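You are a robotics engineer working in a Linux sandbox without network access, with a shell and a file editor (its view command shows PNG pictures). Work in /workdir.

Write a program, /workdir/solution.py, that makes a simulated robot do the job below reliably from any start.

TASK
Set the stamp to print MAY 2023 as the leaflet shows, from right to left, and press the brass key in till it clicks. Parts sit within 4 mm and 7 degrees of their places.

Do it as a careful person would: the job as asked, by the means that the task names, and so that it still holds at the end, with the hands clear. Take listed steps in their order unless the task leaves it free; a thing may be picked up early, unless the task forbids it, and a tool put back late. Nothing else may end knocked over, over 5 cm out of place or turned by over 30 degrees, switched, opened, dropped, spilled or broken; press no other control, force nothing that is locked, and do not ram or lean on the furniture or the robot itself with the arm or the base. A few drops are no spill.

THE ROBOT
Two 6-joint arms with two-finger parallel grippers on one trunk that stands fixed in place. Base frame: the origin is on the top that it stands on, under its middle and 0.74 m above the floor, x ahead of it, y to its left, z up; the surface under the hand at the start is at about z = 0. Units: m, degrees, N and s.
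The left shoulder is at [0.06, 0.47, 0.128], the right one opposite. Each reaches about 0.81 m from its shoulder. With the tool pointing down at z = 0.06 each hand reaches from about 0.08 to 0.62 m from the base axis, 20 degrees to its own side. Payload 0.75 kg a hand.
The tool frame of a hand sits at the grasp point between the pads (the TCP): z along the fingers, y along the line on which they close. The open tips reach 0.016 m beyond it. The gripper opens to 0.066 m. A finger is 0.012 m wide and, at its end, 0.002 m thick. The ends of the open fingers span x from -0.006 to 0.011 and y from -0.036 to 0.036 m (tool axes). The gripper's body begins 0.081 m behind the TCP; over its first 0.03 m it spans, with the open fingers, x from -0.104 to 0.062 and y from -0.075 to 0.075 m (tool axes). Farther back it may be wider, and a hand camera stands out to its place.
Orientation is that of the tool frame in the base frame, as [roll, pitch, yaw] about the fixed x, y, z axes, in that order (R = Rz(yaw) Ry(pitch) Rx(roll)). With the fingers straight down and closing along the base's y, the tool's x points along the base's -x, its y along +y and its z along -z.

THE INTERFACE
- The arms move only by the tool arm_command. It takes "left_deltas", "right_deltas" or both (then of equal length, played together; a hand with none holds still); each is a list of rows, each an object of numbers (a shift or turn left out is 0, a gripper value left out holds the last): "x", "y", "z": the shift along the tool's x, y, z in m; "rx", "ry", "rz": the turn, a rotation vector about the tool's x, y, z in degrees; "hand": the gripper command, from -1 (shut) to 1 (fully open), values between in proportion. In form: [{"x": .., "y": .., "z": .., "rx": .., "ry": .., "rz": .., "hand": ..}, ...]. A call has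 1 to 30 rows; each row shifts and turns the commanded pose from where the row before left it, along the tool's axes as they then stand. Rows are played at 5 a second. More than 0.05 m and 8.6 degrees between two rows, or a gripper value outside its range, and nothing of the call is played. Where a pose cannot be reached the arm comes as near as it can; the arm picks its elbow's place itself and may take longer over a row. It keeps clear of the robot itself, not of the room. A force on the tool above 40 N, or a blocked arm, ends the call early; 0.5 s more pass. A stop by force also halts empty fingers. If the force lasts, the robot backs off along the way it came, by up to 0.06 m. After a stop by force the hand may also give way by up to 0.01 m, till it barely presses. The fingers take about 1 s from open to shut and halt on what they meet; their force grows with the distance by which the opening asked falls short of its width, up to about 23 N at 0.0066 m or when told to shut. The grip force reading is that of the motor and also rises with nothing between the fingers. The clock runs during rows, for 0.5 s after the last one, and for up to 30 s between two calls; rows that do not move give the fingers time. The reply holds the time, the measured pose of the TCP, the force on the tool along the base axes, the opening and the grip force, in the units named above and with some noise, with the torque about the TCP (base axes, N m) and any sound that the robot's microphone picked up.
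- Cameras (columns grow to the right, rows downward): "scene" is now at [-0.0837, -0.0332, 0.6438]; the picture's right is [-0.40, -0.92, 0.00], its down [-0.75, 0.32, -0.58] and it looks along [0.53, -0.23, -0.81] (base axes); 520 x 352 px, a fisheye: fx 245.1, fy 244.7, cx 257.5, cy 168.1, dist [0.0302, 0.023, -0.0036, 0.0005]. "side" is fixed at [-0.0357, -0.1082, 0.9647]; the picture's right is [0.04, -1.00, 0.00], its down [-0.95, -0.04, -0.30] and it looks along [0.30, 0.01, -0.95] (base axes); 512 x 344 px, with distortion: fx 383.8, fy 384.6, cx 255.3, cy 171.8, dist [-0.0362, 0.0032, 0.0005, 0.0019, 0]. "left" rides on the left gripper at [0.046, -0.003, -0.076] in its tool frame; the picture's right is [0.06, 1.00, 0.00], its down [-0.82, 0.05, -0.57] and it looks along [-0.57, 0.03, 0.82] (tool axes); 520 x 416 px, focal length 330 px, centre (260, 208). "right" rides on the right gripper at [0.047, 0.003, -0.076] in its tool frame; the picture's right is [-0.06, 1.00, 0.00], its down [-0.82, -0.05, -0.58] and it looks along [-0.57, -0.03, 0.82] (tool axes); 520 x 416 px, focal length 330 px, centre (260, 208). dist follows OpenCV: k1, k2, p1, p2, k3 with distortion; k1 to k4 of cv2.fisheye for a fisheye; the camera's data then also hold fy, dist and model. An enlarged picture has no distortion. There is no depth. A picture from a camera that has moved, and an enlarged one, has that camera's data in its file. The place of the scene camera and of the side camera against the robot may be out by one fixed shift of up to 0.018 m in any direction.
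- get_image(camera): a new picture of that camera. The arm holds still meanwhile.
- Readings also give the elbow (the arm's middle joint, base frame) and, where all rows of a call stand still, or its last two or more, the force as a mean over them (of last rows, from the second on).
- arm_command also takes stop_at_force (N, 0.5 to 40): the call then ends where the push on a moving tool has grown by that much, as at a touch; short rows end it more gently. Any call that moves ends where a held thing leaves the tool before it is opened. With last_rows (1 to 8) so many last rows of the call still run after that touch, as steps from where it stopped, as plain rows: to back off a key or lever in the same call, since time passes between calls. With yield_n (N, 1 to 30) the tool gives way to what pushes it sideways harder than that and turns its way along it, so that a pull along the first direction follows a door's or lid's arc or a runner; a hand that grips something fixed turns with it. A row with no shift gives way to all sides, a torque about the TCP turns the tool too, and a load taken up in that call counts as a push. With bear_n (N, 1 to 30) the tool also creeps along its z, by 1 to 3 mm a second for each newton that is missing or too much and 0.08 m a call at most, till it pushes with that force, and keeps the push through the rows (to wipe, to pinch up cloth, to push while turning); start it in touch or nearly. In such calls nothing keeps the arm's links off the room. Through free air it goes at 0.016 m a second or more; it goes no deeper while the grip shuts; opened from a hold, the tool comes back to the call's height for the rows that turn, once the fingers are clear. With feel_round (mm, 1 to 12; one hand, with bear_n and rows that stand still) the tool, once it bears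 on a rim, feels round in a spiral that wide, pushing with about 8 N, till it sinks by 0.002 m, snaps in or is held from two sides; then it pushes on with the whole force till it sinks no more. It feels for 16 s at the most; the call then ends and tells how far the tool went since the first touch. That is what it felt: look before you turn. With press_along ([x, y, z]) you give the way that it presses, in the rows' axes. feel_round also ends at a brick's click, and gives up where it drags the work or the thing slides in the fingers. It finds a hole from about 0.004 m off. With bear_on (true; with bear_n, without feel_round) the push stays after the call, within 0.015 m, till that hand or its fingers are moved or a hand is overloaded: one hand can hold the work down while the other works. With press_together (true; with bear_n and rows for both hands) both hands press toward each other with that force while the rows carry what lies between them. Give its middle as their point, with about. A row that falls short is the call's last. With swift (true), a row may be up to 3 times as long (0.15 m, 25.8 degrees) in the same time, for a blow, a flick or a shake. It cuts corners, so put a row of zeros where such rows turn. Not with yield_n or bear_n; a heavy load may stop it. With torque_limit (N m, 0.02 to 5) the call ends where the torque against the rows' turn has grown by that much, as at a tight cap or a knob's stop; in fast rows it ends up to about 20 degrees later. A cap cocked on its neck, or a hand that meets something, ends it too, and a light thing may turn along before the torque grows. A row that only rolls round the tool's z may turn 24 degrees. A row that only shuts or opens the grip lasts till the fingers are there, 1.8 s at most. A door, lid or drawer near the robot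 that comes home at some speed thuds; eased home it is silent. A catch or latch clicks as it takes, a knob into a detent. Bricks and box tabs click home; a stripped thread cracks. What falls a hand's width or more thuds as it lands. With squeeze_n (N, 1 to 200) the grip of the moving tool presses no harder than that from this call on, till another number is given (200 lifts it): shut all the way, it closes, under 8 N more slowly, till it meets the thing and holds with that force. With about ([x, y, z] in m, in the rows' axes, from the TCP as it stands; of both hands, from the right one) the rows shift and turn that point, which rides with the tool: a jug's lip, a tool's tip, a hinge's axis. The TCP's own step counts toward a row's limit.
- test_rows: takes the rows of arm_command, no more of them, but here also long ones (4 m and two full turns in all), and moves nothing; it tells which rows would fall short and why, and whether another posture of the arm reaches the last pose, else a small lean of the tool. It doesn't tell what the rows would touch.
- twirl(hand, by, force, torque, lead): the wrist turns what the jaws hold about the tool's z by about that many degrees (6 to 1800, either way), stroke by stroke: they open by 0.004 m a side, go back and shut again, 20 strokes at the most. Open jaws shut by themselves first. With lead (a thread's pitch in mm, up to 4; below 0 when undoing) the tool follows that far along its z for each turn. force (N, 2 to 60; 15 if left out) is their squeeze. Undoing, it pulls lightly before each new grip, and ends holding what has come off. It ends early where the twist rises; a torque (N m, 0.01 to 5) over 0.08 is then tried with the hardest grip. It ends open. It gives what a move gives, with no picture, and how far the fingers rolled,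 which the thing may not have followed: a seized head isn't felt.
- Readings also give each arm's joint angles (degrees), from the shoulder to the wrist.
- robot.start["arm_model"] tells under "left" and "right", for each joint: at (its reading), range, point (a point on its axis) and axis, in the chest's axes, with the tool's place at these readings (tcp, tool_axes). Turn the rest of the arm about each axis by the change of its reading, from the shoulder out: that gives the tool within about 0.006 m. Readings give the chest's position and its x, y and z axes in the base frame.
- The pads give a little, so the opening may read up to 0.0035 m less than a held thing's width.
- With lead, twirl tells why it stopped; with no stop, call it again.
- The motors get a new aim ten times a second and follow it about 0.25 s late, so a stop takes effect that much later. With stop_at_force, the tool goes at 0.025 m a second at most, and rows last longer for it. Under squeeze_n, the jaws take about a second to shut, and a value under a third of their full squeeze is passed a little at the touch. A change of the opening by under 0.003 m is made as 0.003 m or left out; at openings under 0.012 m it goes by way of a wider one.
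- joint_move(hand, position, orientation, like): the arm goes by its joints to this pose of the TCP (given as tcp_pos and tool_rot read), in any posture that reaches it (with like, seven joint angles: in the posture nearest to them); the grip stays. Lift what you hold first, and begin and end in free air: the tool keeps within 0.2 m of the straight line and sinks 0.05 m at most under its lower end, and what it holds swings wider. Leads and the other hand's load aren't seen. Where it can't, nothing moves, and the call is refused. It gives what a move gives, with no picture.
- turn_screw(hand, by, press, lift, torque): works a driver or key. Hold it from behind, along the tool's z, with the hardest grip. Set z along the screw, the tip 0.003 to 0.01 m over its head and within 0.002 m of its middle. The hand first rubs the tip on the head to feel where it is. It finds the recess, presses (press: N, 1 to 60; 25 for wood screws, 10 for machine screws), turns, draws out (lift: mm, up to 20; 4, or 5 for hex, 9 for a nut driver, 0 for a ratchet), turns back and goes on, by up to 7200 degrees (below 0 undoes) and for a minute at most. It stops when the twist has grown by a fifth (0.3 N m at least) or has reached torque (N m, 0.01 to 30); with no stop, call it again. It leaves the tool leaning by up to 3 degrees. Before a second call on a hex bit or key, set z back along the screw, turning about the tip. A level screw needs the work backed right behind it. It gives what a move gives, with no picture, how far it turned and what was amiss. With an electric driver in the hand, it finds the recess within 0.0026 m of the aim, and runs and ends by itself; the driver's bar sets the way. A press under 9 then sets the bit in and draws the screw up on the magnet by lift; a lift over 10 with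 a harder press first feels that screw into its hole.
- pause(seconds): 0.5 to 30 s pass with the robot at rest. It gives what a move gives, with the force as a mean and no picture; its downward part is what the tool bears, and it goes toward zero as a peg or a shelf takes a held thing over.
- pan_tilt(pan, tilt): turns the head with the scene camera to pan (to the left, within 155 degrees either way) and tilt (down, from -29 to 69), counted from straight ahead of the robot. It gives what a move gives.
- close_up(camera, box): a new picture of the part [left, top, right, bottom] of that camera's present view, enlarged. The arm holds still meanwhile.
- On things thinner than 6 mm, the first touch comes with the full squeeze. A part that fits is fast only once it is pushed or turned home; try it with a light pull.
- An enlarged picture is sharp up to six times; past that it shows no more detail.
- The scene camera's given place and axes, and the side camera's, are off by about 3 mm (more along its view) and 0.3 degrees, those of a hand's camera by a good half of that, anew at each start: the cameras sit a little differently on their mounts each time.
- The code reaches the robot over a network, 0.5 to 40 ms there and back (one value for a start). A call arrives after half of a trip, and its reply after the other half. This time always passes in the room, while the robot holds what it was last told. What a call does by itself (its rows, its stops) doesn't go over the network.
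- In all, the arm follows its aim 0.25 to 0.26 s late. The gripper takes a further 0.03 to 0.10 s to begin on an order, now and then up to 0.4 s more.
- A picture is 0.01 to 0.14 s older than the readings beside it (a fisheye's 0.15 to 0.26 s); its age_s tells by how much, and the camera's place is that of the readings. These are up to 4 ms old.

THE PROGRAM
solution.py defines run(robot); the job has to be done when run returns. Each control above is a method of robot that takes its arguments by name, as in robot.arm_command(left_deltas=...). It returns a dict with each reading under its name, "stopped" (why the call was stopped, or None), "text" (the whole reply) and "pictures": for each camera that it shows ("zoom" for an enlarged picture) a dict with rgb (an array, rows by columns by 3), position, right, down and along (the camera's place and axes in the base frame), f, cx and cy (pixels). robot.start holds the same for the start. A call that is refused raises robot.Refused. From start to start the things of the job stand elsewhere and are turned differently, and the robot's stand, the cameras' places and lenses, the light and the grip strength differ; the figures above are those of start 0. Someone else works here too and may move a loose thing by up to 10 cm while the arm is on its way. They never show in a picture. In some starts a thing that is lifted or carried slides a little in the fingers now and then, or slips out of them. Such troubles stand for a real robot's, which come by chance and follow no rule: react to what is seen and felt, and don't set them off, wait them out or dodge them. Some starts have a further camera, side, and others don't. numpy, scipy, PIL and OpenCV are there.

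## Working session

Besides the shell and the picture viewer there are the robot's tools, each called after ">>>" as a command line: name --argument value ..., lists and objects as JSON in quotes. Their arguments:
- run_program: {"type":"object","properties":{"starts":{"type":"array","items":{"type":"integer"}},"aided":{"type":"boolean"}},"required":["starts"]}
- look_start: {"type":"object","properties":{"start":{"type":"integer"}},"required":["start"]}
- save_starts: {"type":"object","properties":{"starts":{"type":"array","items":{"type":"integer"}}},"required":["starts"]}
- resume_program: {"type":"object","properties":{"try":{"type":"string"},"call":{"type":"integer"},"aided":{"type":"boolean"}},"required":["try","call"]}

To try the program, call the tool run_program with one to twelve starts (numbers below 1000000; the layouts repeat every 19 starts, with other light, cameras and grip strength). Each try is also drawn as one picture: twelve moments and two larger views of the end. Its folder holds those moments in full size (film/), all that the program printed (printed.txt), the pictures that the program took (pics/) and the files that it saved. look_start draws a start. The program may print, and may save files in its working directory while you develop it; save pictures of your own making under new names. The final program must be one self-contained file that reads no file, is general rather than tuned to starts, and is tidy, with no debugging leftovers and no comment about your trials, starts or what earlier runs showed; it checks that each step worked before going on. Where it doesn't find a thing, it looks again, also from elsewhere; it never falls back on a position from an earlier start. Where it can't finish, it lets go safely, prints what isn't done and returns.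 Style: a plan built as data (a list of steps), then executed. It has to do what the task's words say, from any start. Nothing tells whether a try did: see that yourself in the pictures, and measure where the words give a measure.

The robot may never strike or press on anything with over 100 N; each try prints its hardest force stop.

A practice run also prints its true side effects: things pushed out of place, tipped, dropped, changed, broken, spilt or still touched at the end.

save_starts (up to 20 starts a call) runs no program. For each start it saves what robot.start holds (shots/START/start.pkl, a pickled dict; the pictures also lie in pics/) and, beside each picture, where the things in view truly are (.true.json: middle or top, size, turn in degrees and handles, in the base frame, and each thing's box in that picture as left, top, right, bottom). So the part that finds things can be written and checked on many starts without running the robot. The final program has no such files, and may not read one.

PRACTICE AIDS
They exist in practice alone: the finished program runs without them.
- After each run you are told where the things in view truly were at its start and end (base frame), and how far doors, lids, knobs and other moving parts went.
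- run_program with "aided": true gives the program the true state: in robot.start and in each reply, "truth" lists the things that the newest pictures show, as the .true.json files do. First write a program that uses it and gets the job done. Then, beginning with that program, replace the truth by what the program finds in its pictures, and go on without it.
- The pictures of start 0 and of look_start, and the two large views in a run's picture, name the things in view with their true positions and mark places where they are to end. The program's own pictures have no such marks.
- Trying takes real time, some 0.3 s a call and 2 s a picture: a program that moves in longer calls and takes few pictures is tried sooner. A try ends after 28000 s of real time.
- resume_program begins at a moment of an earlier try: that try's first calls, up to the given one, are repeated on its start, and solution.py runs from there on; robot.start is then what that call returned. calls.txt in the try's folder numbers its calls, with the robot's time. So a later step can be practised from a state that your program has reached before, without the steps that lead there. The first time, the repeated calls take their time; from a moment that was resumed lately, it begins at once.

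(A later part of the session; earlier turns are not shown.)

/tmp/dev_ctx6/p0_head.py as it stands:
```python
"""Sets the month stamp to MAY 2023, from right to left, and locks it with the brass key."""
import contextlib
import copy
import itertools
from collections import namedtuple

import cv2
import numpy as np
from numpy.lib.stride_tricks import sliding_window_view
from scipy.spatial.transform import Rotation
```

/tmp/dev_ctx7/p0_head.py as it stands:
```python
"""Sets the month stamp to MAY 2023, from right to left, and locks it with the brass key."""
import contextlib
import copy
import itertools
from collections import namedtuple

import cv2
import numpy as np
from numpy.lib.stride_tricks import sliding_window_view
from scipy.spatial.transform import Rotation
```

```bash
cd /workdir/dev; cat p3_bench.py p5_hand.py; cat mc1.py
```

```text
# ---------------------------------------------------------------- the slate and the holder
# The bench frame has its origin on the table under the holder's middle, x away from the robot, y to the left.

SLATE = slab((-80, 140), (-270, 270), (0, 14))
LABEL = slab((62.5, 108), (-60.4, 60.4), (14, 14.2))
CRADLE = slab((-27.6, 27.6), (-83.7, 83.7), (14, 21.8))
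SLATE_TOP, FLOOR, RAIL_TOP = 14 * MM, 34 * MM, 45 * MM
CHANNEL_END = 66.95 * MM
LEAFLET_WIDTH, LEAFLET_LEAN = 0.42, 27 * DEG
HOLDER = [slab((-19, 19), (-75, 75), (14, 34)),
          *(slab((s * 11, s * 14.7), (-71.4, 71.4), (34, 45)) for s in (1, -1)),
          *(slab((-12, 12), (s * 68, s * 71.4), (34, 45)) for s in (1, -1))]


def rim(box, side, kind):
    """The segments round a box's top (side 1) or foot (side -1)."""
    corners = carry(box.T, np.array([[-1, -1, side], [1, -1, side], [1, 1, side], [-1, 1, side]]) * box.half)
    return [(corners[i], corners[(i + 1) % 4], kind) for i in range(4)]


def outline(box, eye):
    """The segments round a flat box as the eye sees it."""
    return [foot if np.cross(top[1] - top[0], eye - top[0])[2] < 0 else top
            for top, foot in zip(rim(box, 1, WARMER), rim(box, -1, WARMER))]


def slate_segments(eye):
    return [(b, a, kind) for a, b, kind in outline(SLATE, eye)] + rim(LABEL, 1, BRIGHTER) + outline(CRADLE, eye)


def rail_segments():
    outer, inner = slab((-14.7, 14.7), (-71.4, 71.4), (44, 45)), slab((-11.3, 11.3), (-68.4, 68.4), (44, 45))
    return rim(outer, 1, ANY) + rim(inner, 1, ANY)


def bench_model(screens=(), rails=False):
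    def model(view, T):
        segments = slate_segments(carry(inverse(T), view.eye)) + (rail_segments() if rails else [])
        return edges_of(segments, 4 * MM), [box.moved(T) for box in HOLDER + list(screens)]
    return model


def short_edges(view, T, model):
    """Those edges of the bench that tell where it lies along its length, and what may hide them."""
    edges, screens = model(view, T)
    return only(edges, np.abs(edges.along[:, 0]) > 0.5), screens


def short_match(view, T, edges, screens):
    """The share of the short edges that the picture bears out; a handful of points counts little."""
    shown, _, pixels, normals = view.trace(T, edges, screens)
    if len(pixels) == 0:
        return 0.0
    contrast = view.contrast(pixels, normals, shown.kind, np.array([-1.0, 0, 1])).max(1)
    return np.minimum(contrast / (3 * FAINT), 1).sum() / (len(pixels) + 4)


def locate_bench(view, covariance, screens):
    """The pose of the bench in a hand's picture that expects it at the origin."""
    doubt = np.diag(lever(view.eye) @ covariance @ lever(view.eye).T)
    blur = view.f * np.sqrt(doubt[:3].sum() / 0.2 ** 2 + doubt[3:].sum())
    coarse, fine, origin = bench_model(screens), bench_model(screens, rails=True), np.eye(4)
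    best = Fit(origin, np.zeros((6, 6)), 0.0)
    if blur < 5:
        best = align([view], align([view], origin, coarse, covariance, [8, 5]).T, fine, covariance, [3, 2, 2], origin)
    lead = 0.2 if best.support > 0.3 else 0
    starts = itertools.product((0, -15 * MM, 15 * MM), (0, -4 * DEG, 4 * DEG)) if blur > 15 else [(0, 0)]
    for nearer, roll in starts:
        if best.support > 0.8 - lead:
            break
        T = view.T @ pose(-nearer * Z) @ spin(2, roll) @ inverse(view.T)
        across, down = best_shift(view, T, coarse, min(2 * blur + 20, 70)) / view.f
        T = view.T @ pose(axes=turn([-down, across, 0])) @ inverse(view.T) @ T
        T = align([view], T, coarse, covariance, [16, 10, 6, 4]).T
        short, play = short_edges(view, T, fine), 3 * MM + 4 * np.sqrt(covariance[1, 1])
        slides = [T @ pose(y * Y) for y in np.arange(-play, play, 0.75 * MM)]
        fit = align([view], max(slides, key=lambda T: short_match(view, T, *short)), fine, covariance, [3, 2, 2], origin)
        fit = fit._replace(support=min(fit.support, short_match(view, fit.T, *short)))
        if fit.support > best.support + lead:
            best = fit
    return best


def level_of(place):
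    """Height of what a loose thing lies on at this place."""
    return np.where((np.abs(place[..., :2] - SLATE.T[:2, 3]) < SLATE.half[:2]).all(-1), SLATE_TOP, 0.0)


def grid(xs, ys, z):
    return np.stack(np.broadcast_arrays(xs[:, None], ys[None], z), -1)


def pale_patch(view, xs, ys, z, pattern, yaws):
    """The best match (1 at most) of a pattern of weights with what is grey or white on the wooden table, and its pose."""
    colour = view.sample(view.project(grid(xs, ys, z)))
    pale = np.clip((0.25 - colour[..., 0] + colour[..., 2]) / 0.15, -1, 1)
    span = np.arange(-0.32, 0.3201, xs[1] - xs[0])
    best = []
    for yaw in yaws:
        weights = np.float32(pattern(carry(spin(2, -yaw), grid(span, span, 0))))
        _, match, _, (j, i) = cv2.minMaxLoc(cv2.filter2D(pale, -1, weights, borderType=cv2.BORDER_CONSTANT))
        best.append((match / np.abs(weights).sum(), xs[i], ys[j], yaw))
    match, x, y, yaw = max(best)
    return match, pose([x, y, 0]) @ spin(2, yaw)


def find_slate(view):
    """The rough pose of the bench frame, from the slate's grey."""
    def pattern(points):
        beyond = SLATE.distance(points + SLATE.T[:3, 3])
        return np.select([beyond < 0, beyond < 0.025], [1, -3])
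    _, T = pale_patch(view, np.arange(-0.1, 0.7, 4 * MM), np.arange(-0.7, 0.7, 4 * MM), SLATE_TOP, pattern,
                      np.arange(-30, 31, 2) * DEG)
    return T @ pose(-SLATE.T[:3, 3] * [1, 1, 0])


def slate_tint(view):
    """The colour of the slate in a picture, less its brightness, or None where too little of it shows."""
    points = grid(np.arange(-70, 135, 8) * MM, np.arange(-260, 265, 8) * MM, SLATE_TOP)
    pixels = view.project(points)
    clear = view.shows(pixels) & (CRADLE.distance(points) > 0.03) & (LABEL.distance(points) > 0.005)
    if clear.sum() < 150:
        return None
    colours = view.sample(pixels)[clear]
    return np.median(colours - colours.mean(1, keepdims=True), 0)


def find_leaflet(view):
    """The leaning leaflet as a box, from the strip along which its white foot meets the table; or None."""
    def pattern(points):
        behind, beyond = points[..., 0], np.abs(points[..., 1]) - LEAFLET_WIDTH / 2
        return (np.abs(behind) < 9 * MM) * np.select([beyond < 0, beyond < 0.03], [np.sign(behind), -1])
    match, foot = pale_patch(view, np.arange(0.13, 0.36, 2 * MM), np.arange(-0.5, 0.5, 2 * MM), 0.0, pattern,
                             np.arange(-20, 20.1, 0.5) * DEG)
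    half = LEAFLET_WIDTH / 2 / MM + 12
    return slab((1, 300), (-half, half), (0, 330), foot @ spin(1, LEAFLET_LEAN)) if match > 0.3 else None


def robot_boxes(base):
    """The camera mast and the feet of the arms, for a base frame at this pose."""
    boxes = [slab((-42, 42), (-40, 40), (0, 60), base), slab((-60, 32), (-28, 28), (0, 450), base @ spin(1, -11 * DEG))]
    for (x, y), radius, height in [((0, 0), 56, 20), *((foot, *step) for foot in ((0.06, 0.47), (0.06, -0.47))
                                                       for step in ((104, 25), (68, 170)))]:
        boxes += [slab((-radius, radius), (-0.42 * radius, 0.42 * radius), (0, height),
                       base @ pose([x, y, 0]) @ spin(2, yaw)) for yaw in np.arange(4) * np.pi / 4]
    return boxes


class Terrain:
    """The heights of things on the table, widened by a margin, within the room that the arms may use."""
    STEP, MARGIN = 4 * MM, 3

    def __init__(self, boxes, base):
        self.corner = base[:2, 3] - [0.1, 0.6]
        ground = grid(self.corner[0] + np.arange(0, 0.9, self.STEP), self.corner[1] + np.arange(0, 1.2, self.STEP), 0)
        heights = np.zeros(ground.shape[:2], np.float32)
        for box in boxes:
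            (i, j), (k, l) = self.cells(box.corners()).min(0), self.cells(box.corners()).max(0) + 1
            heights[i:k, j:l] = np.maximum(heights[i:k, j:l], box.height_over(ground[i:k, j:l]))
        heights[[0, -1]] = heights[:, [0, -1]] = 1
        self.heights = cv2.dilate(heights, cv2.getStructuringElement(cv2.MORPH_ELLIPSE, (2 * self.MARGIN + 1,) * 2))

    def cells(self, points):
        return np.clip(np.round((points[..., :2] - self.corner) / self.STEP), 0, [224, 299]).astype(int)

    def headroom(self, tips, points):
        """How far these points of the hand stay above everything, for each pose of its tip."""
        points = carry(tips, points)
        cells = self.cells(points)
        return (points[..., 2] - self.heights[cells[..., 0], cells[..., 1]]).min(-1)


# ---------------------------------------------------------------- the gripper
# The tip frame has the tool's axes and lies between the ends of the fingers.

TIP = pose([3.3 * MM, 0, 15.8 * MM])
FULL_OPENING, PAD = 66 * MM, 0.75 * MM
HOVER = 100 * MM        # height of the tip between one place and the next


def grip_for(opening):
    return float(np.clip(2 * opening / FULL_OPENING - 1, -1, 1))


def raised(tips):
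    """The poses from which the hand comes straight down to these."""
    tips = tips.copy()
    tips[..., 2, 3] = np.maximum(tips[..., 2, 3], HOVER)
    return tips


def finger_section(back, opening, side):
    """The corners of a finger this far behind its end: inner and outer on the -x side, outer and inner on the +x side."""
    inner = opening / 2 + PAD
    outer = inner + 2.3 * MM + 0.34 * back
    low, high = -5.15 * MM - 0.15 * back, 5.15 * MM + 0.235 * back
    return np.array([[low, inner, -back], [low, outer, -back], [high, outer, -back], [high, inner, -back]]) * [1, side, 1]


def finger_points(opening, backs):
    """Points along the edges of both fingers, these many mm behind their ends."""
    sections = [finger_section(back * MM, opening, side) for back in backs for side in (1, -1)]
    return np.vstack(sections + [section[1:3].mean(0) for section in sections])


# The lowest edges of the gripper's body, of its camera and of the wrist: x, z and half of the length along y, in mm.
BODY_EDGES = [(-36, -97, 75), (36, -97, 75), (-72, -97, 24), (-107, -97, 24), (-107, -135, 24), (60, -92, 14), (66, -125, 14)]
BODY = np.vstack([finger_points(34 * MM, (42, 58, 75)),
                  np.array([(x, y, z) for x, z, half in BODY_EDGES for y in np.linspace(-half, half, half // 12 + 1)]) * MM])
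LOADED_HAND = np.vstack([BODY, finger_points(FULL_OPENING, (0, 30)), CORNERS * 12 * MM])


def finger_model(opening):
    segments = []
    for side in (1, -1):
        end, root = finger_section(0, opening, side), finger_section(25 * MM, opening, side)
        chain = [root[0], end[0], end[3], end[2], root[2]][::side]
        segments += [(a, b, BRIGHTER) for a, b in zip(chain, chain[1:])]
    return lambda view, T: (edges_of(segments, 0.7 * MM), ())


def hide_fingers(view, tip, opening):
    """Marks the fingers as blind spots of a hand's picture."""
    for side in (1, -1):
        corners = np.vstack([finger_section(back, opening, side) for back in (0, 75 * MM)])
        cv2.fillConvexPoly(view.blind, cv2.convexHull(np.int32(view.project(carry(tip, corners)))), 1)
    view.blind = cv2.dilate(view.blind, np.ones((round(0.012 * view.f) | 1,) * 2))


def fit_held(view, tip, held, screens):
    """Where the picture shows a held part in the tip frame.

    One picture tells little of its distance, so it is taken to have slid up or down and turned on the pads, if at all.
    """
    screens = [box.moved(inverse(tip)) for box in screens if box.distance(tip[:3, 3]) < 30 * MM]
    view = copy.copy(view)
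    view.T = inverse(tip) @ view.T
    up = tip[2, :3]

    def refit(rise, roll, doubt):
        doubt[:3, :3] += np.outer(up, up) * MM ** 2
        T = align([view], nudged(held.T, np.r_[rise * up, roll * Y]), box_model(held.size, screens), doubt, [6, 4, 2, 2]).T
        return scored(view, held.name, T, screens)

    def merit(part):
        slide = twist_between(held.T, part.T)
        return part.score - 60 * np.linalg.norm(np.cross(slide[:3], up)) - 12 * abs(slide[:3] @ up) - 0.3 * abs(slide[4])
    stayed = refit(0, 0, spread([0.1, 0.3, 0.1], [0.5, 1, 0.5]))
    if stayed.score > held.score - 0.05:
        return stayed
    slides = itertools.product(np.arange(-6, 11, 2) * MM, np.arange(-16, 17, 8) * DEG)
    slid = max((refit(*slide, spread(0.3, [0.5, 4, 0.5])) for slide in slides), key=merit)
    return slid if merit(slid) > merit(stayed) + 0.1 else stayed
from lib import *
from multiprocessing import Pool
class R0: start=pickle.load(open('/workdir/shots/0/start.pkl','rb'));Refused=KeyError
def mk(hx,hy):
    j=Job(R0)
    for a in j.arms: a.base=pose([-hx,-hy,0])
    j.leaflet=[slab((1,300),(-222,222),(0,330),pose([LF,0,0])@spin(1,LEAFLET_LEAN))]
    j.loose=[Part(n,pose([x*MM,y*MM,SLATE_TOP+.0124])) for n,x,y in(('N',30,-180),('J',90,-180),('U',-30,235),('4',30,235))]
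    return j
LF=.215
def one(a):
    hx,hy,k=a;rng=np.random.default_rng(k+int(hx*1000));j=mk(hx,hy);name=ROW[k];y=-CHANNEL_END
    for n in ROW[:k]:
        j.placed.append(Part(n,pose([0,y+SIZES[n][1]/2,FLOOR+SIZES[n][2]/2])));y+=SIZES[n][1]+.1*MM
    P=j.planner(Part(name,pose([0,0,.5])));out=[]
    while len(out)<N:
        p=np.r_[rng.uniform(-.16,.2),rng.uniform(-.38,.36),0]
        face=2 if rng.random()<.4 else rng.integers(6)
        T=spin(2,rng.uniform(0,6.3))@RESTS[face,0];size=SIZES[name]
        T[:3,3]=p+(level_of(p)+np.abs(AXES[face])@size/2)*Z
        part=Part(name,T);pts=carry(T,np.vstack([CORNERS,AXES])*size/2)
        if min(b.distance(pts).min() for b in P.obstacles)<3*MM or level_of(p)==0 and SLATE.distance(pts).min()<.5*MM or p[0]+hx<.03: continue
        c=next(P.choices(part),None);out.append((hx,hy,name,p[0],p[1],face,c.cost if c else np.inf))
    return out
N=6
if __name__=='__main__':
    import re
    with Pool(2) as P: out=sum(P.map(one,[(hx,hy,k) for hx in(.15,.2,.25,.3) for hy in(-.025,-.075) for k in (0,3,7,8)]),[])
    pickle.dump(out,open('/tmp/mc1.pkl','wb'))
    ims=[]
    for hx in(.15,.2,.25,.3):
        im=np.full((420,800,3),255,np.uint8)
        for b in (SLATE,CRADLE):
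            c=b.corners();cv2.rectangle(im,(int(400-c[:,1].max()*1e3),int(230-c[:,0].max()*1e3)),(int(400-c[:,1].min()*1e3),int(230-c[:,0].min()*1e3)),(255,0,0))
        for h,hy,n,x,y,f,c in out:
            if h==hx: cv2.circle(im,(int(400-y*1e3),int(230-x*1e3)),5 if c==np.inf else 3,(0,0,255) if c==np.inf else (0,160,0),-1)
        ims.append(text(im,str(hx)))
        print(hx,np.mean([c==np.inf for h,*_,c in out if h==hx]))
    cv2.imwrite('/tmp/m.png',np.vstack([np.hstack(ims[:2]),np.hstack(ims[2:])]))
```

```bash
cd /workdir/dev; cat p4_parts.py; cat p0_head.py
```

```text
# ---------------------------------------------------------------- telling the parts apart
# A part's frame is at its middle: x toward the top of its character, z out of the printing face.

DEPTH, BLOCK_HEIGHT, PLAIN_HEIGHT, RELIEF = 20 * MM, 24.8 * MM, 21 * MM, 1.2 * MM
WIDTHS = {"M": 20.9, "A": 17.6, "Y": 16.4, "2": 13.5, "0": 14, "3": 12.5, "J": 12.5, "N": 20, "U": 17.6, "4": 16.4,
          "spacer": 9, "key": 14}
PLAIN = ("spacer", "key")
ROW = ("M", "A", "Y", "spacer", "2", "0", "2", "3", "key")
SIZES = {name: np.array([DEPTH, width * MM, PLAIN_HEIGHT if name in PLAIN else BLOCK_HEIGHT])
         for name, width in WIDTHS.items()}
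SQUARE_TURNS = np.round(Rotation.create_group("O").as_matrix())
HALF_TURNS = [np.diag(signs) for signs in ((1.0, 1, 1), (-1, -1, 1), (1, -1, -1), (-1, 1, -1))]
AXES = np.vstack([np.eye(3), -np.eye(3)])
CORNERS = np.array(list(itertools.product((-1, 1), repeat=3)))
BOX_EDGES = np.array([(a, b) for a, b in itertools.combinations(CORNERS, 2) if np.sum(a != b) == 1])

# The raised characters as the blocks show them (mirrored), one cell to a millimetre.
TYPEFACE = {
    "MAY203": """
    ..+++++.......+####.. .......++++....... .+++++..+++++++. .....++++++... ......++++.... .....+++++..
    ..#####.......####+.. .......####....... ..###...+#####+. ...+########.. ...+######+... ...#######..
    ...####+.....+####... .......####+...... ...##....####... ..+###+...##.. ..+###..###+.. ..+##+...#..
    ...#####.....#####... ......+#####...... ...+#....###+... ..####....+#.. ..###+..####.. ..###....#+.
    ...#####+....#####... ......###+##...... ....#+..####.... ..###+........ .+###+..+###+. ..###.......
    ...#####+...+#####... ......###+.#+..... ....##..###+.... ..####........ .####+..+####. ..###+......
    ...###++#...###+##... .....+###..##..... .....#+####..... ..+###........ .####...+####. ..+###+.....
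    ...###+.#+.+###.+#... .....###+..+#+.... .....#####+..... ...###+....... .####+..+####. ...#####....
    ...###..+#.###+.+#... ....+####..+#+.... ......####...... ....###....... .####+..+####. ..+###++....
    ...###..+#####..+#... ....+#########.... ......####...... .....+##...... .####...+####. ..###.......
    ...###...####+..+#... ....####++++##+... ......###+...... ......+##..... .####+..+####. .+##+.......
    ...###...+###+..+#... ...+###+.....#+... ......###+...... .......+##+... .+###+..+###+. .###+.....+.
    ...###....###...+#... ...####......##... ......###+...... ........+##+.. ..####..+###.. .+###....+#.
    ...###....##+...+#... ...####......+#+.. ......####...... .+##########.. ..+###..###... ..###+...##.
    ..+####+..+#...+###.. ..#####+....+###.. ....++####+..... .+##########+. ...+######.... ..+#######+.
    .+#####+...+...++++.. ..++++++....++++.. ....+++++++..... ..++++++++++.. .....+++...... ....+++++...
    """,
    "JNU4": """
    .+######.... ..#+++#+.....+++++.. .+++++...+####+++. ...+##+.........
    .+#####+.... ..+###+.....+#####.. .+####....+#####+. ...+###+........
    ...###+..... ....#+.....+####+... ...#+......+###... ...+####........
    ...###+..... ....#.....+#####+... ...#+......+###... ...+#####.......
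    ...###+..... ....#.....######+... ...#+......+###... ...+#####+......
    ...###+..... ....#....####++#+... ...#+......+###... ...+###++#+.....
    ...###+..... ....#...####+.+#.... ...#+......+###... ...+###+.+#.....
    ...###+..... ....#..+###+...#.... ...#+......+###... ...+###+..+#....
    ...###+..... ....#++###+....#.... ...#+......+###... ...+###+...#+...
    ...###+..... ....######.....#.... ...#+......+###... ...+###+...+#+..
    ...###+..... ....#####......#.... ...#+......+###... ..############..
    ...###+..... ....####+......#.... ...#+......+###... ..############+.
    ...###+..++. ....###+.......#.... ...+#.....+####... ..+###########..
    ...+###..#+. ....##+.......+#+... ....##+..+####+... ...+###+........
    ....######+. ....##.......+###+.. .....########+.... ...+###+........
    .....++#++.. ....+........++++#.. ......+++#++...... ....+#+.........
    """,
}
GLYPHS = {name: np.pad(np.float32([[".+#".index(cell) / 2 for cell in row] for row in art.split()[i::len(names)]]),
                       ((2, 2), (0, 0)))
          for names, art in TYPEFACE.items() for i, name in enumerate(names)}

# Every box that a part at rest presents, and the parts and square turns that give it.
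SHAPES = {}
for _name, _R in itertools.product(SIZES, SQUARE_TURNS):
    SHAPES.setdefault(tuple(np.abs(_R) @ SIZES[_name]), []).append((_name, _R))

GLARE = np.log(200)      # metal that is brighter than this shows no colour of its own
Face = namedtuple("Face", "normal area roughness colour")


class Part:
    def __init__(self, name, T, score=0.0):
        self.name, self.T, self.score = name, T, score
        self.size = SIZES[name]
        self.odds = {name: 0.0}     # by name, how far the best reading as that part falls behind this one
        self.handled = False        # whether the fingers have shown which way round it is
        self.reversible = name == "key"     # whether either end may be its top
        self.short = 0.0        # in the row, how far at least it was seen to stand short of its place

    @property
    def place(self):
        return self.T[:3, 3]

    @property
    def box(self):
        return Box(self.T, self.size)

    @property
    def upright(self):
        return (abs(self.T[2, 2]) if self.reversible else self.T[2, 2]) > 0.7

    def overlaps(self, other):
        return other.box.distance(carry(self.T, np.vstack([CORNERS, AXES]) * 0.35 * self.size)).min() < 0

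    def reorient(self, R):
        """Takes the part, still resting where it is, to be turned by R in its own frame."""
        lowest = self.box.corners()[:, 2].min()
        self.T = self.T @ pose(axes=R)
        self.T[2, 3] += lowest - self.box.corners()[:, 2].min()

    def guess_top(self):
        """The spacer's ends look alike. Its top is the upper one or, where it has toppled off the slate, the outer one."""
        offset = self.place - SLATE.T[:3, 3]
        outward = unit(offset - np.clip(offset, -SLATE.half, SLATE.half)) * (level_of(self.place) == 0)
        if self.name == "spacer" and self.T[:3, 2] @ (Z + outward) < 0:
            self.reorient(turn(np.pi * X))

    def recall(self, earlier):
        """A plain part looks the same several ways round: it keeps the way in which the fingers left it."""
        if self.name in PLAIN and earlier.name == self.name and earlier.handled:
            turns = SQUARE_TURNS[SQUARE_TURNS[:, 1, 1] != 0]
            likeness = (self.T[:3, :3] @ turns * earlier.T[:3, :3]).sum((1, 2))
            if likeness.max() > 2.2:
                self.reorient(turns[likeness.argmax()])
                self.handled, self.reversible = True, earlier.reversible


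def facing(size, eye):
    """Which edges of a box show from an eye given in the box's frame."""
    middles = BOX_EDGES.mean(1)
    graze = 0.05 * np.linalg.norm(eye, axis=-1)[..., None, None]
    return ((middles != 0) & (middles * eye[..., None, :] > size / 2 + graze)).any(-1)


def box_model(size, screens=()):
    def model(view, T):
        shown = BOX_EDGES[facing(size, carry(inverse(T), view.eye))] * (size / 2 - 0.1 * MM)
        return edges_of([(a, b, ANY) for a, b in shown], 1.2 * MM), screens
    return model


def edge_maps(view, count):
    """For count directions, how much each pixel looks like a sharp edge that runs that way."""
    sharp = view.log - cv2.GaussianBlur(view.log, (0, 0), 3)
    dx, dy = (cv2.Sobel(sharp, -1, *order, scale=1 / 8) for order in ((1, 0), (0, 1)))
    maps = []
    for angle in np.arange(count) * np.pi / count:
        across = np.linalg.norm(dy * np.cos(angle) - dx * np.sin(angle), axis=-1)
        along = np.linalg.norm(dx * np.cos(angle) + dy * np.sin(angle), axis=-1)
        strength = np.maximum(across - 1.5 * along, 0)
        maps.append(np.where(view.blind, 0, strength / (strength + 0.015) - 0.3))
    return np.array(maps, np.float32)


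def rough_boxes(view, point, reach):
    """For each shape, its best pose within reach of a point: (score, shape, pose), the best first."""
    step, count = 0.7 * MM, 16
    patch = view.around(point, reach + 28 * MM, step)
    span = round(reach / step)
    shifts = np.stack(np.meshgrid(*[np.arange(-span, span + 1)] * 2), -1)
    windows = sliding_window_view(edge_maps(patch, count), shifts.shape[:2], (1, 2))
    middle = patch.project(point)
    found = []
    for shape, level in itertools.product(SHAPES, (0.0, SLATE_TOP)):
        size = np.array(shape)
        places = patch.on_level(middle + shifts, level + size[2] / 2)
        gap = SLATE.distance(places * [1, 1, 0] + [0, 0, SLATE_TOP - 1 * MM])
        allowed = gap < 1 * MM if level else gap > size[:2].min() / 2 - 2 * MM
        if not allowed.any():
            continue
        poses = pose(places[span, span]) @ spin(2, np.arange(-45, 45, 6) * DEG)
        ends = patch.project(carry(poses, BOX_EDGES.reshape(-1, 3) * size / 2)).reshape(-1, 12, 2, 2)
        shown = facing(size, (inverse(poses) @ np.r_[patch.eye, 1])[:, :3])
        run = ends[:, :, 1] - ends[:, :, 0]
        way = np.round(np.arctan2(run[..., 1], run[..., 0]) / np.pi * count).astype(int) % count
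        at = ends[:, :, :1] + np.linspace(0.1, 0.9, 5)[:, None] * run[:, :, None] - span
        at = np.clip(np.round(at), 0, np.array(windows.shape[2:0:-1]) - 1).astype(int)
        weight = shown * np.linalg.norm(run, axis=-1) * step / 5
        score = np.einsum("ye,yesij->yij", weight.astype(np.float32), windows[way[..., None], at[..., 1], at[..., 0]])
        yaw, i, j = np.unravel_index(np.where(allowed, score, -1).argmax(), score.shape)
        found.append((score[yaw, i, j], shape, pose(places[i, j], poses[yaw, :3, :3])))
    return sorted(found, key=lambda f: -f[0])


def edge_score(view, T, size, screens):
    """How well a box's edges lie on edges of the picture; a perfect match of 0.1 m of edge counts 1."""
    edges, points, pixels, normals = view.trace(T, *box_model(size, screens)(view, T))
    if len(points) < 10:
        return -1.0
    scale = view.f / view.depth(T[:3, 3])
    width = max(0.3 * MM * scale, 0.7)
    offset, strength = view.nearest_edges(pixels, normals, edges.kind, 2 * width)
    match = strength / (strength + 0.04) * np.exp(-0.5 * (offset / width) ** 2)
    length = np.linalg.norm(view.project(points + 1.2 * MM * edges.along @ T[:3, :3].T) - pixels, axis=1) / scale
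    return np.sum(length * (match - 0.3)) / 0.07


def fit_resting(view, T, size, screens, play):
    """The pose of a box that lies flat, from a pose T that is good to about play mm."""
    reaches = np.maximum(np.array([min(play + 0.5, 1.6), 0.9, 0.6]) * MM * view.f / view.depth(T[:3, 3]), 1.5)
    doubt = spread([play, play, 0.15], [0.2, 0.2, 2 + 2 * play])
    return align([view], T, box_model(size, screens), doubt, reaches).T


def glyph_poses(view, point, reach):
    """For each character, the pose of the standing block within reach of a point that matches it best."""
    span = np.arange(1, -1.001, -1 / round(reach / MM + 10)) * round(reach / MM + 10) * MM
    best = {}
    for level, yaw in itertools.product((0.0, SLATE_TOP), np.arange(0, 360, 6) * DEG):
        z = level + BLOCK_HEIGHT + RELIEF
        frame = pose(view.on_level(view.project(point), z)) @ spin(2, yaw)
        places = carry(frame, grid(span, span, 0))
        ink = -view.sample(view.project(places)).mean(-1)
        for name, glyph in GLYPHS.items():
            match = cv2.matchTemplate(ink, glyph[1:-1, 1:-1], cv2.TM_CCOEFF_NORMED)
            _, score, _, (j, i) = cv2.minMaxLoc(match)
            place = (places[i, j] + places[i + 17, j + glyph.shape[1] - 3]) / 2
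            if level_of(place) == level and score > best.get((name, level), (0.5,))[0]:
                best[name, level] = score, name, pose(place - (RELIEF + BLOCK_HEIGHT / 2) * Z, frame[:3, :3])
    return sorted(best.values(), key=lambda b: -b[0])


def faces_of(view, T, size, screens):
    """The faces of a box that show: normal, area as seen (1 for 20 mm square), roughness and colour."""
    eye = carry(inverse(T), view.eye)
    for axis, side in itertools.product(range(3), (-1, 1)):
        normal = side * np.eye(3)[axis]
        slant = normal @ unit(eye - normal * size / 2)
        if slant < 0.12:
            continue
        spans = [[side * s / 2] if k == axis else np.arange(1.5 * MM - s / 2, s / 2 - 1.4 * MM, MM)
                 for k, s in enumerate(size)]
        points = carry(T, np.stack(np.meshgrid(*spans, indexing="ij"), -1).squeeze())
        pixels = view.project(points)
        seen = view.shows(pixels) & ~np.any([box.hides(view.eye, points) for box in screens], 0)
        if seen.mean() > 0.2:
            colour = view.sample(pixels)
            detail = np.linalg.norm(colour - cv2.GaussianBlur(colour, (0, 0), 2.5), axis=-1)[seen]
            area = slant * seen.mean() * size.prod() / size[axis] / DEPTH ** 2
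            yield Face(normal, area, np.mean(detail / (detail + 0.1)), np.median(colour[seen], 0))


def glyph_match(view, name, T):
    """Correlation of a block's printing face with its character."""
    glyph = cv2.resize(GLYPHS[name][1:-1, 1:-1], None, fx=2, fy=2)
    xs, ys = ((n + 1 - 2 * np.arange(n + 2)) * 0.25 * MM for n in glyph.shape)
    ink = -view.sample(view.project(carry(T, grid(xs, ys, BLOCK_HEIGHT / 2 + 0.7 * RELIEF)))).mean(-1)
    return cv2.matchTemplate(ink, glyph, cv2.TM_CCOEFF_NORMED).max()


def colour_doubt(name, faces):
    """How badly the colours of the plain faces suit brass, steel or wood."""
    doubts = []
    for face in faces:
        red, green, blue = face.colour
        yellow, warm = 2 * green - red - blue, red - blue
        if name == "key":
            doubts.append((0.22 - yellow) / 0.08 * (face.colour.min() < GLARE))
        elif name == "spacer":
            doubts.append((warm - 0.22) / 0.15)
        else:
            doubts.append(max((yellow - 0.18) / 0.08, (0.3 - warm) / 0.15))
    return np.average(np.clip(doubts + [0], 0, 1), weights=[face.area for face in faces] + [0.01])


def readings(view, T, size, options, screens):
    """Scores a box at T as each of the options, which are a part's name and its square turn in the box."""
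    edges, faces = edge_score(view, T, size, screens), list(faces_of(view, T, size, screens))
    for name, R in options:
        part = Part(name, T @ pose(axes=R), edges)
        plain = [face for face in faces if name in PLAIN or face.normal @ R[:, 2] < 0.5]
        for face in faces:
            if any(face is other for other in plain):
                part.score -= 1.5 * face.area * max(face.roughness - 0.2, 0)
            else:
                inked = min(face.roughness - 0.5, 0)
                part.score += face.area * (2 * (glyph_match(view, name, part.T) - 0.6) + inked)
        part.score -= 0.6 * colour_doubt(name, plain)
        if name not in PLAIN and R[2, 2] < 0.5:
            part.score -= 0.15 * (R[2, 2] < -0.5) + 0.05 * (name not in ROW)
        part.score -= 0.2 * (name in PLAIN and abs(R[2, 0]) > 0.5)
        yield part


def scored(view, name, T, screens=()):
    """The named part at T, with a score for how well the picture bears that out."""
    return next(readings(view, T, SIZES[name], [(name, np.eye(3))], screens))


def identify(view, point, reach, screens, expected=None):
    """The likeliest part within reach of a point, or None."""
    boxes = [(tuple(SIZES[name]), T, 0.4) for _, name, T in glyph_poses(view, point, reach)[:4]]
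    rough = rough_boxes(view, point, reach)
    boxes += [(shape, T, 3) for _, shape, T in rough if SHAPES[shape][0][0] in GLYPHS][:10]
    for name in PLAIN:      # their depth and height are so alike that each box is tried both ways round
        shapes = [shape for shape in SHAPES if SHAPES[shape][0][0] == name]
        for _, shape, T in [box for box in rough if box[1] in shapes][:5]:
            boxes += [(like, shifted(T, (like[2] - shape[2]) / 2 * Z), 3)
                      for like in shapes if np.allclose(like, shape, atol=2 * MM)]
    if expected:
        R = SQUARE_TURNS[np.argmax((SQUARE_TURNS * expected.T[:3, :3]).sum((1, 2)))]
        boxes.append((tuple(np.abs(R) @ expected.size), expected.T @ pose(axes=R.T), 1.5))
    parts, near = [], [SLATE] + [box for box in screens if box.distance(point) < 0.1]
    for shape, T, play in boxes:
        T = fit_resting(view, T, np.array(shape), near, play)
        core = carry(T, CORNERS * (np.array(shape) / 2 - 3 * MM))
        if all(box.distance(core).min() > 0 for box in near):
            parts += readings(view, T, np.array(shape), SHAPES[shape], near)
    return best_reading(parts)


def best_reading(parts):
    """The best of several readings of one thing, with the odds of the others; or None if none will do."""
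    parts = sorted(parts, key=lambda part: part.score)
    if not parts or parts[-1].score < 0.15:
        return None
    best = parts[-1]
    best.odds = {part.name: part.score - best.score for part in parts}
    best.guess_top()
    return best


def part_in_channel(view, name, row_end, screens):
    """The named part in the free end of the channel, where it may lean or hang on the rails; or None."""
    size, fits = SIZES[name], []
    reaches = np.array([2.5, 1.2, 0.7]) * MM * view.f / view.depth([0, row_end, RAIL_TOP])
    places, rolls = np.arange(row_end + 4 * MM, CHANNEL_END, 4 * MM), np.arange(0, 180, 15) * DEG
    for y, roll, lift in itertools.product(places, rolls, (0, 7 * MM)):
        T = pose(y * Y) @ spin(0, roll)
        T[2, 3] = FLOOR + lift + np.abs(T[2, :3]) @ size / 2
        T = align([view], T, box_model(size, screens), spread([0.5, 2, 2], [8, 1, 1]), reaches).T
        fits.append((edge_score(view, T, size, screens), T))
    fits.sort(key=lambda fit: -fit[0])
    options = [(name, R) for R in HALF_TURNS]
    return best_reading(part for _, T in fits[:12] for part in readings(view, T, size, options, screens))


def cover(mask, view, box):
    """Marks in a mask where a box shows."""
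    corners = box.corners()
    corners = corners[view.depth(corners) > 0.01]
    if len(corners):
        cv2.fillConvexPoly(mask, cv2.convexHull(np.int32(np.clip(view.project(corners), -1e4, 1e4))), 1)


def stray_edges(view, screens):
    """The sharp edges of a picture that the bench does not explain, as a tensor of their direction."""
    image = view.log - cv2.GaussianBlur(view.log, (0, 0), 3)
    slope = np.stack([cv2.Sobel(image, -1, *order, scale=1 / 8) for order in ((1, 0), (0, 1))], -1)
    tensor = np.einsum("ijca,ijcb->ijab", slope, slope)
    power = np.trace(tensor, axis1=2, axis2=3)
    grain = max(0.006 ** 2, 3 * np.median(power))
    tensor *= (np.clip(power / grain - 1, 0, 3) / 3 / (power + 1e-12))[..., None, None]
    for a, b, _ in rim(SLATE, 1, ANY) + rim(SLATE, -1, ANY):
        line = np.linspace(a, b, 20)
        pixels = view.project(line[view.depth(line) > 0.02])
        if len(pixels) > 1:
            along = unit(pixels[-1] - pixels[0])
            band = cv2.polylines(np.zeros_like(view.blind), [np.int32(pixels)], False, 1, 11) > 0
            tensor[band] *= (tensor[band] @ along @ along > 0.15)[:, None, None]
    known = view.blind.copy()
    for box in [LABEL, *screens]:
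        cover(known, view, box)
    tensor[cv2.dilate(known, np.ones((9, 9))) > 0] = 0
    return tensor.reshape(*power.shape, 4)


def corner_strength(tensor, width):
    """How much edges run two ways within about this many pixels."""
    a, b, _, c = np.moveaxis(cv2.GaussianBlur(tensor, (0, 0), width, borderType=cv2.BORDER_CONSTANT), -1, 0)
    return (a + c) / 2 - np.hypot((a - c) / 2, b)


def loose_parts(views, screens):
    """The parts that these pictures show, apart from the things that are given as screens."""
    def search(spot, screens):
        view = min(views, key=lambda v: np.abs(v.project(spot) - v.size / 2).max())
        return identify(view, spot, 16 * MM, screens) if view.shows(view.project(spot)) else None
    found = []      # the label's print would drown the edges of a part on it, so all of it is searched
    spots = grid(np.array([66, 94]) * MM, np.arange(-56, 57, 28) * MM, SLATE_TOP + 10 * MM).reshape(-1, 3)
    for part in sorted(filter(None, (search(spot, screens) for spot in spots)), key=lambda part: -part.score):
        if part.score > 0.25 and LABEL.distance(part.place * [1, 1, 0]) < 20 * MM and not any(map(part.overlaps, found)):
            found.append(part)
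    tensors = [stray_edges(view, screens + [part.box for part in found]) for view in views]
    widths = [9 * MM * view.f / view.depth(view.on_level(view.size / 2, 0)) for view in views]
    strengths = [corner_strength(*pair) for pair in zip(tensors, widths)]
    for _ in range(5 * len(views)):
        k = np.argmax([strength.max() for strength in strengths])
        _, strength, _, pixel = cv2.minMaxLoc(strengths[k])
        if strength < 0.04:
            break
        spot = views[k].on_level(pixel, level_of(views[k].on_level(pixel, 20 * MM)) + 12 * MM)
        part = search(spot, screens + [part.box for part in found])
        spent = [Box(pose(spot), [10 * MM] * 3)]
        if part:
            found.append(part)
            spent.append(Box(part.T, part.size + 5 * MM))
        for k, view in enumerate(views):
            mask = np.zeros(tensors[k].shape[:2], np.uint8)
            for box in spent:
                cover(mask, view, box)
            if mask.any():
                tensors[k][mask > 0] = 0
                strengths[k] = corner_strength(tensors[k], widths[k])
    return found
"""Sets the month stamp to MAY 2023, from right to left, and locks it with the brass key.

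The head's camera finds the slate and the loose parts. The hands' cameras place the arms against the edges of the
slate and the holder, and read each part from close by. A part that lies on its side, or that cannot go into the
channel in one grip, is set down on the slate and gripped anew. PLAN, at the end, lists the steps.
"""
import contextlib
import copy
import itertools
from collections import namedtuple

import cv2
import numpy as np
from numpy.lib.stride_tricks import sliding_window_view
from scipy.spatial.transform import Rotation
```

```bash
cd /workdir/dev; cat dbg.py; cat lib.py; cat build.py; ls /workdir/runs | tail -20; ls /workdir/runs/034_start1002; cat /workdir/runs/034_start1002/printed.txt | head -50
```

```text
import pickle,time,traceback,resource
np.set_printoptions(precision=1,suppress=True,linewidth=200)
U6=np.array([1000]*3+[57.3]*3);LOG=[];MOVES=[];STATE={'n':0,'t':0,'truth':None,'holder':None};OUT=open('dbg.txt','w')
_print=print;CAP=1600
def say(*a): _print(f"[{STATE['t']:.0f}s #{STATE['n']}]",*a,file=OUT,flush=True)
def print(*a):
    say('PRINT',*a);_print(*a)
    if str(a[0]).startswith('Stopped'): say(traceback.format_exc())
NAMES={'letter m':'M','letter a':'A','letter y':'Y','figure two':'2','figure zero':'0','figure three':'3','letter j':'J','letter n':'N','letter u':'U','figure four':'4','blank spacer':'spacer','locking key':'key'}
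def true_of(name,near):
    c=[(np.array(t['centre'])-STATE['holder'],t) for t in STATE['truth'] or [] if NAMES.get(t['name'].replace(' block',''))==name and STATE['holder'] is not None]
    if not c: return ''
    p,t=min(c,key=lambda x:np.linalg.norm(x[0]-near))
    return f"ERR {(near-p+[0,0,0 if name in PLAIN or t.get('tilt',0)>45 else .0006])*1e3} tilt {t.get('tilt')} yaw {t.get('yaw')}"
class Spy:
    def __init__(s,r): s._r=r
    def __getattr__(s,k):
        f=getattr(s._r,k)
        if k in('start','Refused'): return f
        def g(**kw):
            if STATE['n']>CAP: raise KeyboardInterrupt('call cap')
            r=f(**kw);STATE['n']+=1;STATE['t']=r.get('t',STATE['t'])
            if r.get('truth'):
                STATE['truth']=r['truth']
                for t in r['truth']:
                    if t['name']=='type holder': STATE['holder']=np.array(t['centre'])*[1,1,0]
                    if 'four' in t['name'] and STATE['holder'] is None: STATE['holder']=np.array(t['centre'])*[1,1,0]-[.03,.235,0]
            if r.get('stopped'): say('STOPPED',r['stopped'])
            if k!='test_rows' and 'out of reach' in r['text']: say('SHORT',[l for l in r['text'].split('\n') if 'out of reach' in l][0][-110:])
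            if k=='joint_move' and STATE['n']>2: say('RESYNC')
            if r.get('heard'): say('HEARD',k,r['heard'])
            return r
        return g
def wrap(owner,name,after):
    f=getattr(owner,name) if owner else globals()[name]
    def g(*a,**k):
        n=STATE['n'];r=f(*a,**k);after(r,n,*a,**k);return r
    g.__name__=name
    if owner: setattr(owner,name,g)
    else: globals()[name]=g
def _see(v,n,arm,screens=(),held=None):
    LOG.append(dict(n=STATE['n'],side=arm.side,T=v.T,tip=arm.tip,opening=arm.opening,held=held and (held.name,held.T),score=held and held.score,tint=arm.tint,screens=[(b.T,b.half) for b in screens],truth=STATE['truth'],holder=STATE['holder']))
def _zoom(v,n,arm,view,point,r): LOG[-1].setdefault('zooms',[]).append((v.T,v.f,v.centre,point))
def _loc(f,n,view,cov,screens):
    d=twist_between(view.T,inverse(f.T)@view.T)*U6
    if 0<f.support<.6 or abs(d[:3]).max()>2: say('  locate',round(f.support,2),d)
def _settle(ok,n,arm,goal,*a,**k):
    if STATE['n']-n>5: say('  settle',STATE['n']-n,twist_between(arm.tip,goal)*U6)
def _ins(p,n,job,arm,part,near): say('inspect',arm.side,part.name,'->',p.name,round(p.score,2),'up',p.T[2,:3],p.place*1e3,'moved',(p.place-part.place)*1e3,{k:round(float(v),2) for k,v in p.odds.items() if -.4<v<0},true_of(p.name,p.place))
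def _held(p,n,view,tip,held,screens):
    w=tip@p.T;LOG[-1]['fit']=p.T
    say('  held',p.name,f'{held.score:.2f}>{p.score:.2f}','slid',(twist_between(held.T,p.T)*U6)[[0,1,2,4]],'at',w[:3,3]*1e3,'lean',round(np.arctan2(tip[2,0],-tip[2,2])/DEG),true_of(p.name,w[:3,3]))
def _open(r,n,arm,o):
    if o==0: say('  shut',arm.side,arm.opening,arm.reply[arm.side+'_grasp_force'])
def _follow(r,n,arm,*a): MOVES.append(dict(n=STATE['n'],t=STATE['t'],side=arm.side,aim=arm.aim,joints=arm.joints,tip=arm.tip,cmd=arm.tip_at(arm.aim+SAG),force=arm.force))
wrap(Arm,'see',_see);wrap(Arm,'zoom',_zoom);wrap(None,'locate_bench',_loc);wrap(Arm,'settle',_settle);wrap(Job,'inspect',_ins);wrap(None,'fit_held',_held);wrap(Arm,'open_to',_open);wrap(Arm,'follow',_follow)
wrap(Arm,'bear',lambda r,n,arm,f,goal:say('  bear',twist_between(goal,arm.tip)*U6,'F',arm.force))
wrap(Arm,'lower',lambda r,n,arm,goal:say('  lower',STATE['n']-n,twist_between(goal,arm.tip)*U6,'F',arm.force))
wrap(Arm,'can_visit',lambda ok,n,arm,goal,*a:ok or say('  cannot visit',arm.joints_for(goal)/DEG))
_scored=scored;CH=[]
def scored(view,name,T,screens=()):
    p=_scored(view,name,T,screens)
    import sys
    if sys._getframe(2).f_code.co_name=='bears_out':
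        CH.append(p)
        if len(CH)==3:
            p_=max(CH,key=lambda p:p.score);CH.clear();say('CHECK',name,round(p_.score,2),p_.place*1e3,true_of(name,p_.place))
    return p
wrap(Job,'withdraw',lambda r,n,job:say('  withdraw',STATE['n']-n))
wrap(Job,'search_tile',lambda r,n,job,*a:say('search_tile',a,' '.join(f'{p.name}({p.place[0]*1e3:.0f},{p.place[1]*1e3:.0f}|{p.score:.2f})' for p in job.loose)))
wrap(None,'part_in_channel',lambda p,n,view,name,*a:say('channel',name,p and (round(p.score,2),p.place*1e3,p.T[2,:3],true_of(name,p.place))))
wrap(Job,'survey',lambda r,n,job,*a:say('survey',' '.join(f'{p.name}{"" if p.upright else "~"}({p.place[0]*1e3:.0f},{p.place[1]*1e3:.0f}|{p.score:.2f})' for p in job.loose)))
wrap(Job,'calibrate',lambda r,n,job,side:say('calibrated',side,job.active.errors[:6]/DEG,job.active.errors[6:12]*U6,twist_between(inverse(job.active.mounts[0])@TIP,job.active.fingers)*U6))
PLAN=[(t,getattr(Job,f.__name__),*a) for t,f,*a in PLAN]
_run=run
def run(robot):
    t=time.time()
    try: _run(Spy(robot))
    finally:
        pickle.dump(LOG,open('log.pkl','wb'));pickle.dump(MOVES,open('moves.pkl','wb'));print('sim',round(STATE['t']),'calls',STATE['n'],'real',round(time.time()-t),'cpu',round(time.process_time()),'MB',resource.getrusage(0).ru_maxrss//1024)
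import glob as _g,pickle,os,sys,time
from util import load,data,mont,bgr
for _f in sorted(_g.glob('/workdir/dev/p[0-9]_*.py')): exec(compile(open(_f).read(),_f,'exec'))
np.set_printoptions(precision=2,suppress=True,linewidth=170)
U6=np.array([1000]*3+[57.3]*3)
RUNS=['010_start14','010_start17','010_start2','013_start0','013_start7','013_start9']
def holder_of(d): return np.r_[np.array([t for t in d['truth'] if 'four' in t['name']][0]['centre'])[:2]-[0.03,0.235],0]
def tiles_of(d):
    V=[View(e['pic']) for e in d['D'] if e['tag']=='tile'];T=pose(holder_of(d))
    f=align(V,T,bench_model(),spread(15,1),[40,20,10,5,3,2]);f=align(V,f.T,bench_model(rails=True),spread(15,1),[2,2])
    for v in V: v.T=inverse(f.T)@v.T
    return V,f
def dots(im,P,col=(0,255,0),s=1,r=14):
    for p in np.reshape(P,(-1,2)):
        if abs(p).max()<5000: cv2.circle(im,tuple(np.round(((p+.5)*s-.5)*16).astype(int)),r,col,-1,cv2.LINE_AA,4)
    return im
def pic(v,s=1): return cv2.resize(v.rgb[:,:,::-1],None,fx=s,fy=s,interpolation=cv2.INTER_CUBIC).copy()
NAMES={'letter m':'M','letter a':'A','letter y':'Y','figure two':'2','figure zero':'0','figure three':'3','letter j':'J','letter n':'N','letter u':'U','figure four':'4','blank spacer':'spacer','locking key':'key'}
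def name_of(t):
    for k,v in NAMES.items():
        if t['name'].startswith(k): return v
def draw_box(im,v,T,size,col=(0,255,0),s=1,r=10): return dots(im,v.trace(T,*box_model(np.array(size))(v,T))[2],col,s,r)
def crop(v,point,boxes,n=200,mm=32):
    c=v.project(point);s=n/2/(mm*MM*v.f/v.depth(point));M=np.c_[np.eye(2)*s,n/2-c*s]
    im=cv2.warpAffine(v.rgb[:,:,::-1].copy(),M,(n,n),flags=cv2.INTER_CUBIC)
    for T,size,col in boxes: dots(im,v.trace(T,*box_model(np.array(size))(v,T))[2]*s+M[:,2],col,r=9)
    return im
def text(im,t,y=12): cv2.putText(im,t,(2,y),0,.42,(0,0,0),3);cv2.putText(im,t,(2,y),0,.42,(255,255,255),1);return im
import glob,sys
src=''.join(open(f).read() for f in sorted(glob.glob('/workdir/dev/p[0-9]_*.py')))
for f in sys.argv[1:]: src+='\n\n'+open('/workdir/dev/'+f).read()
open('/workdir/solution.py','w').write(src)
compile(src,'solution.py','exec')
031_start57
031_start59
031_start65
031_start69
031_start72
032_start23
032_start52
032_start57
033_start61
033_start70
033_start73
033_start74
033_start76
033_start78
034_start1001
034_start1002
034_start1003
034_start1004
034_start1005
034_start1006
calls.txt
film
film.png
pics
printed.txt
solution.py
the Y is out of reach; looking again
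the Y is out of reach; looking again
the Y is out of reach; looking again
Stopped: the Y could not be set. Not done: set the Y, set the spacer, set the 2, set the 0, set the 2, set the 3, set the key, press the key in, take the hands away.
```

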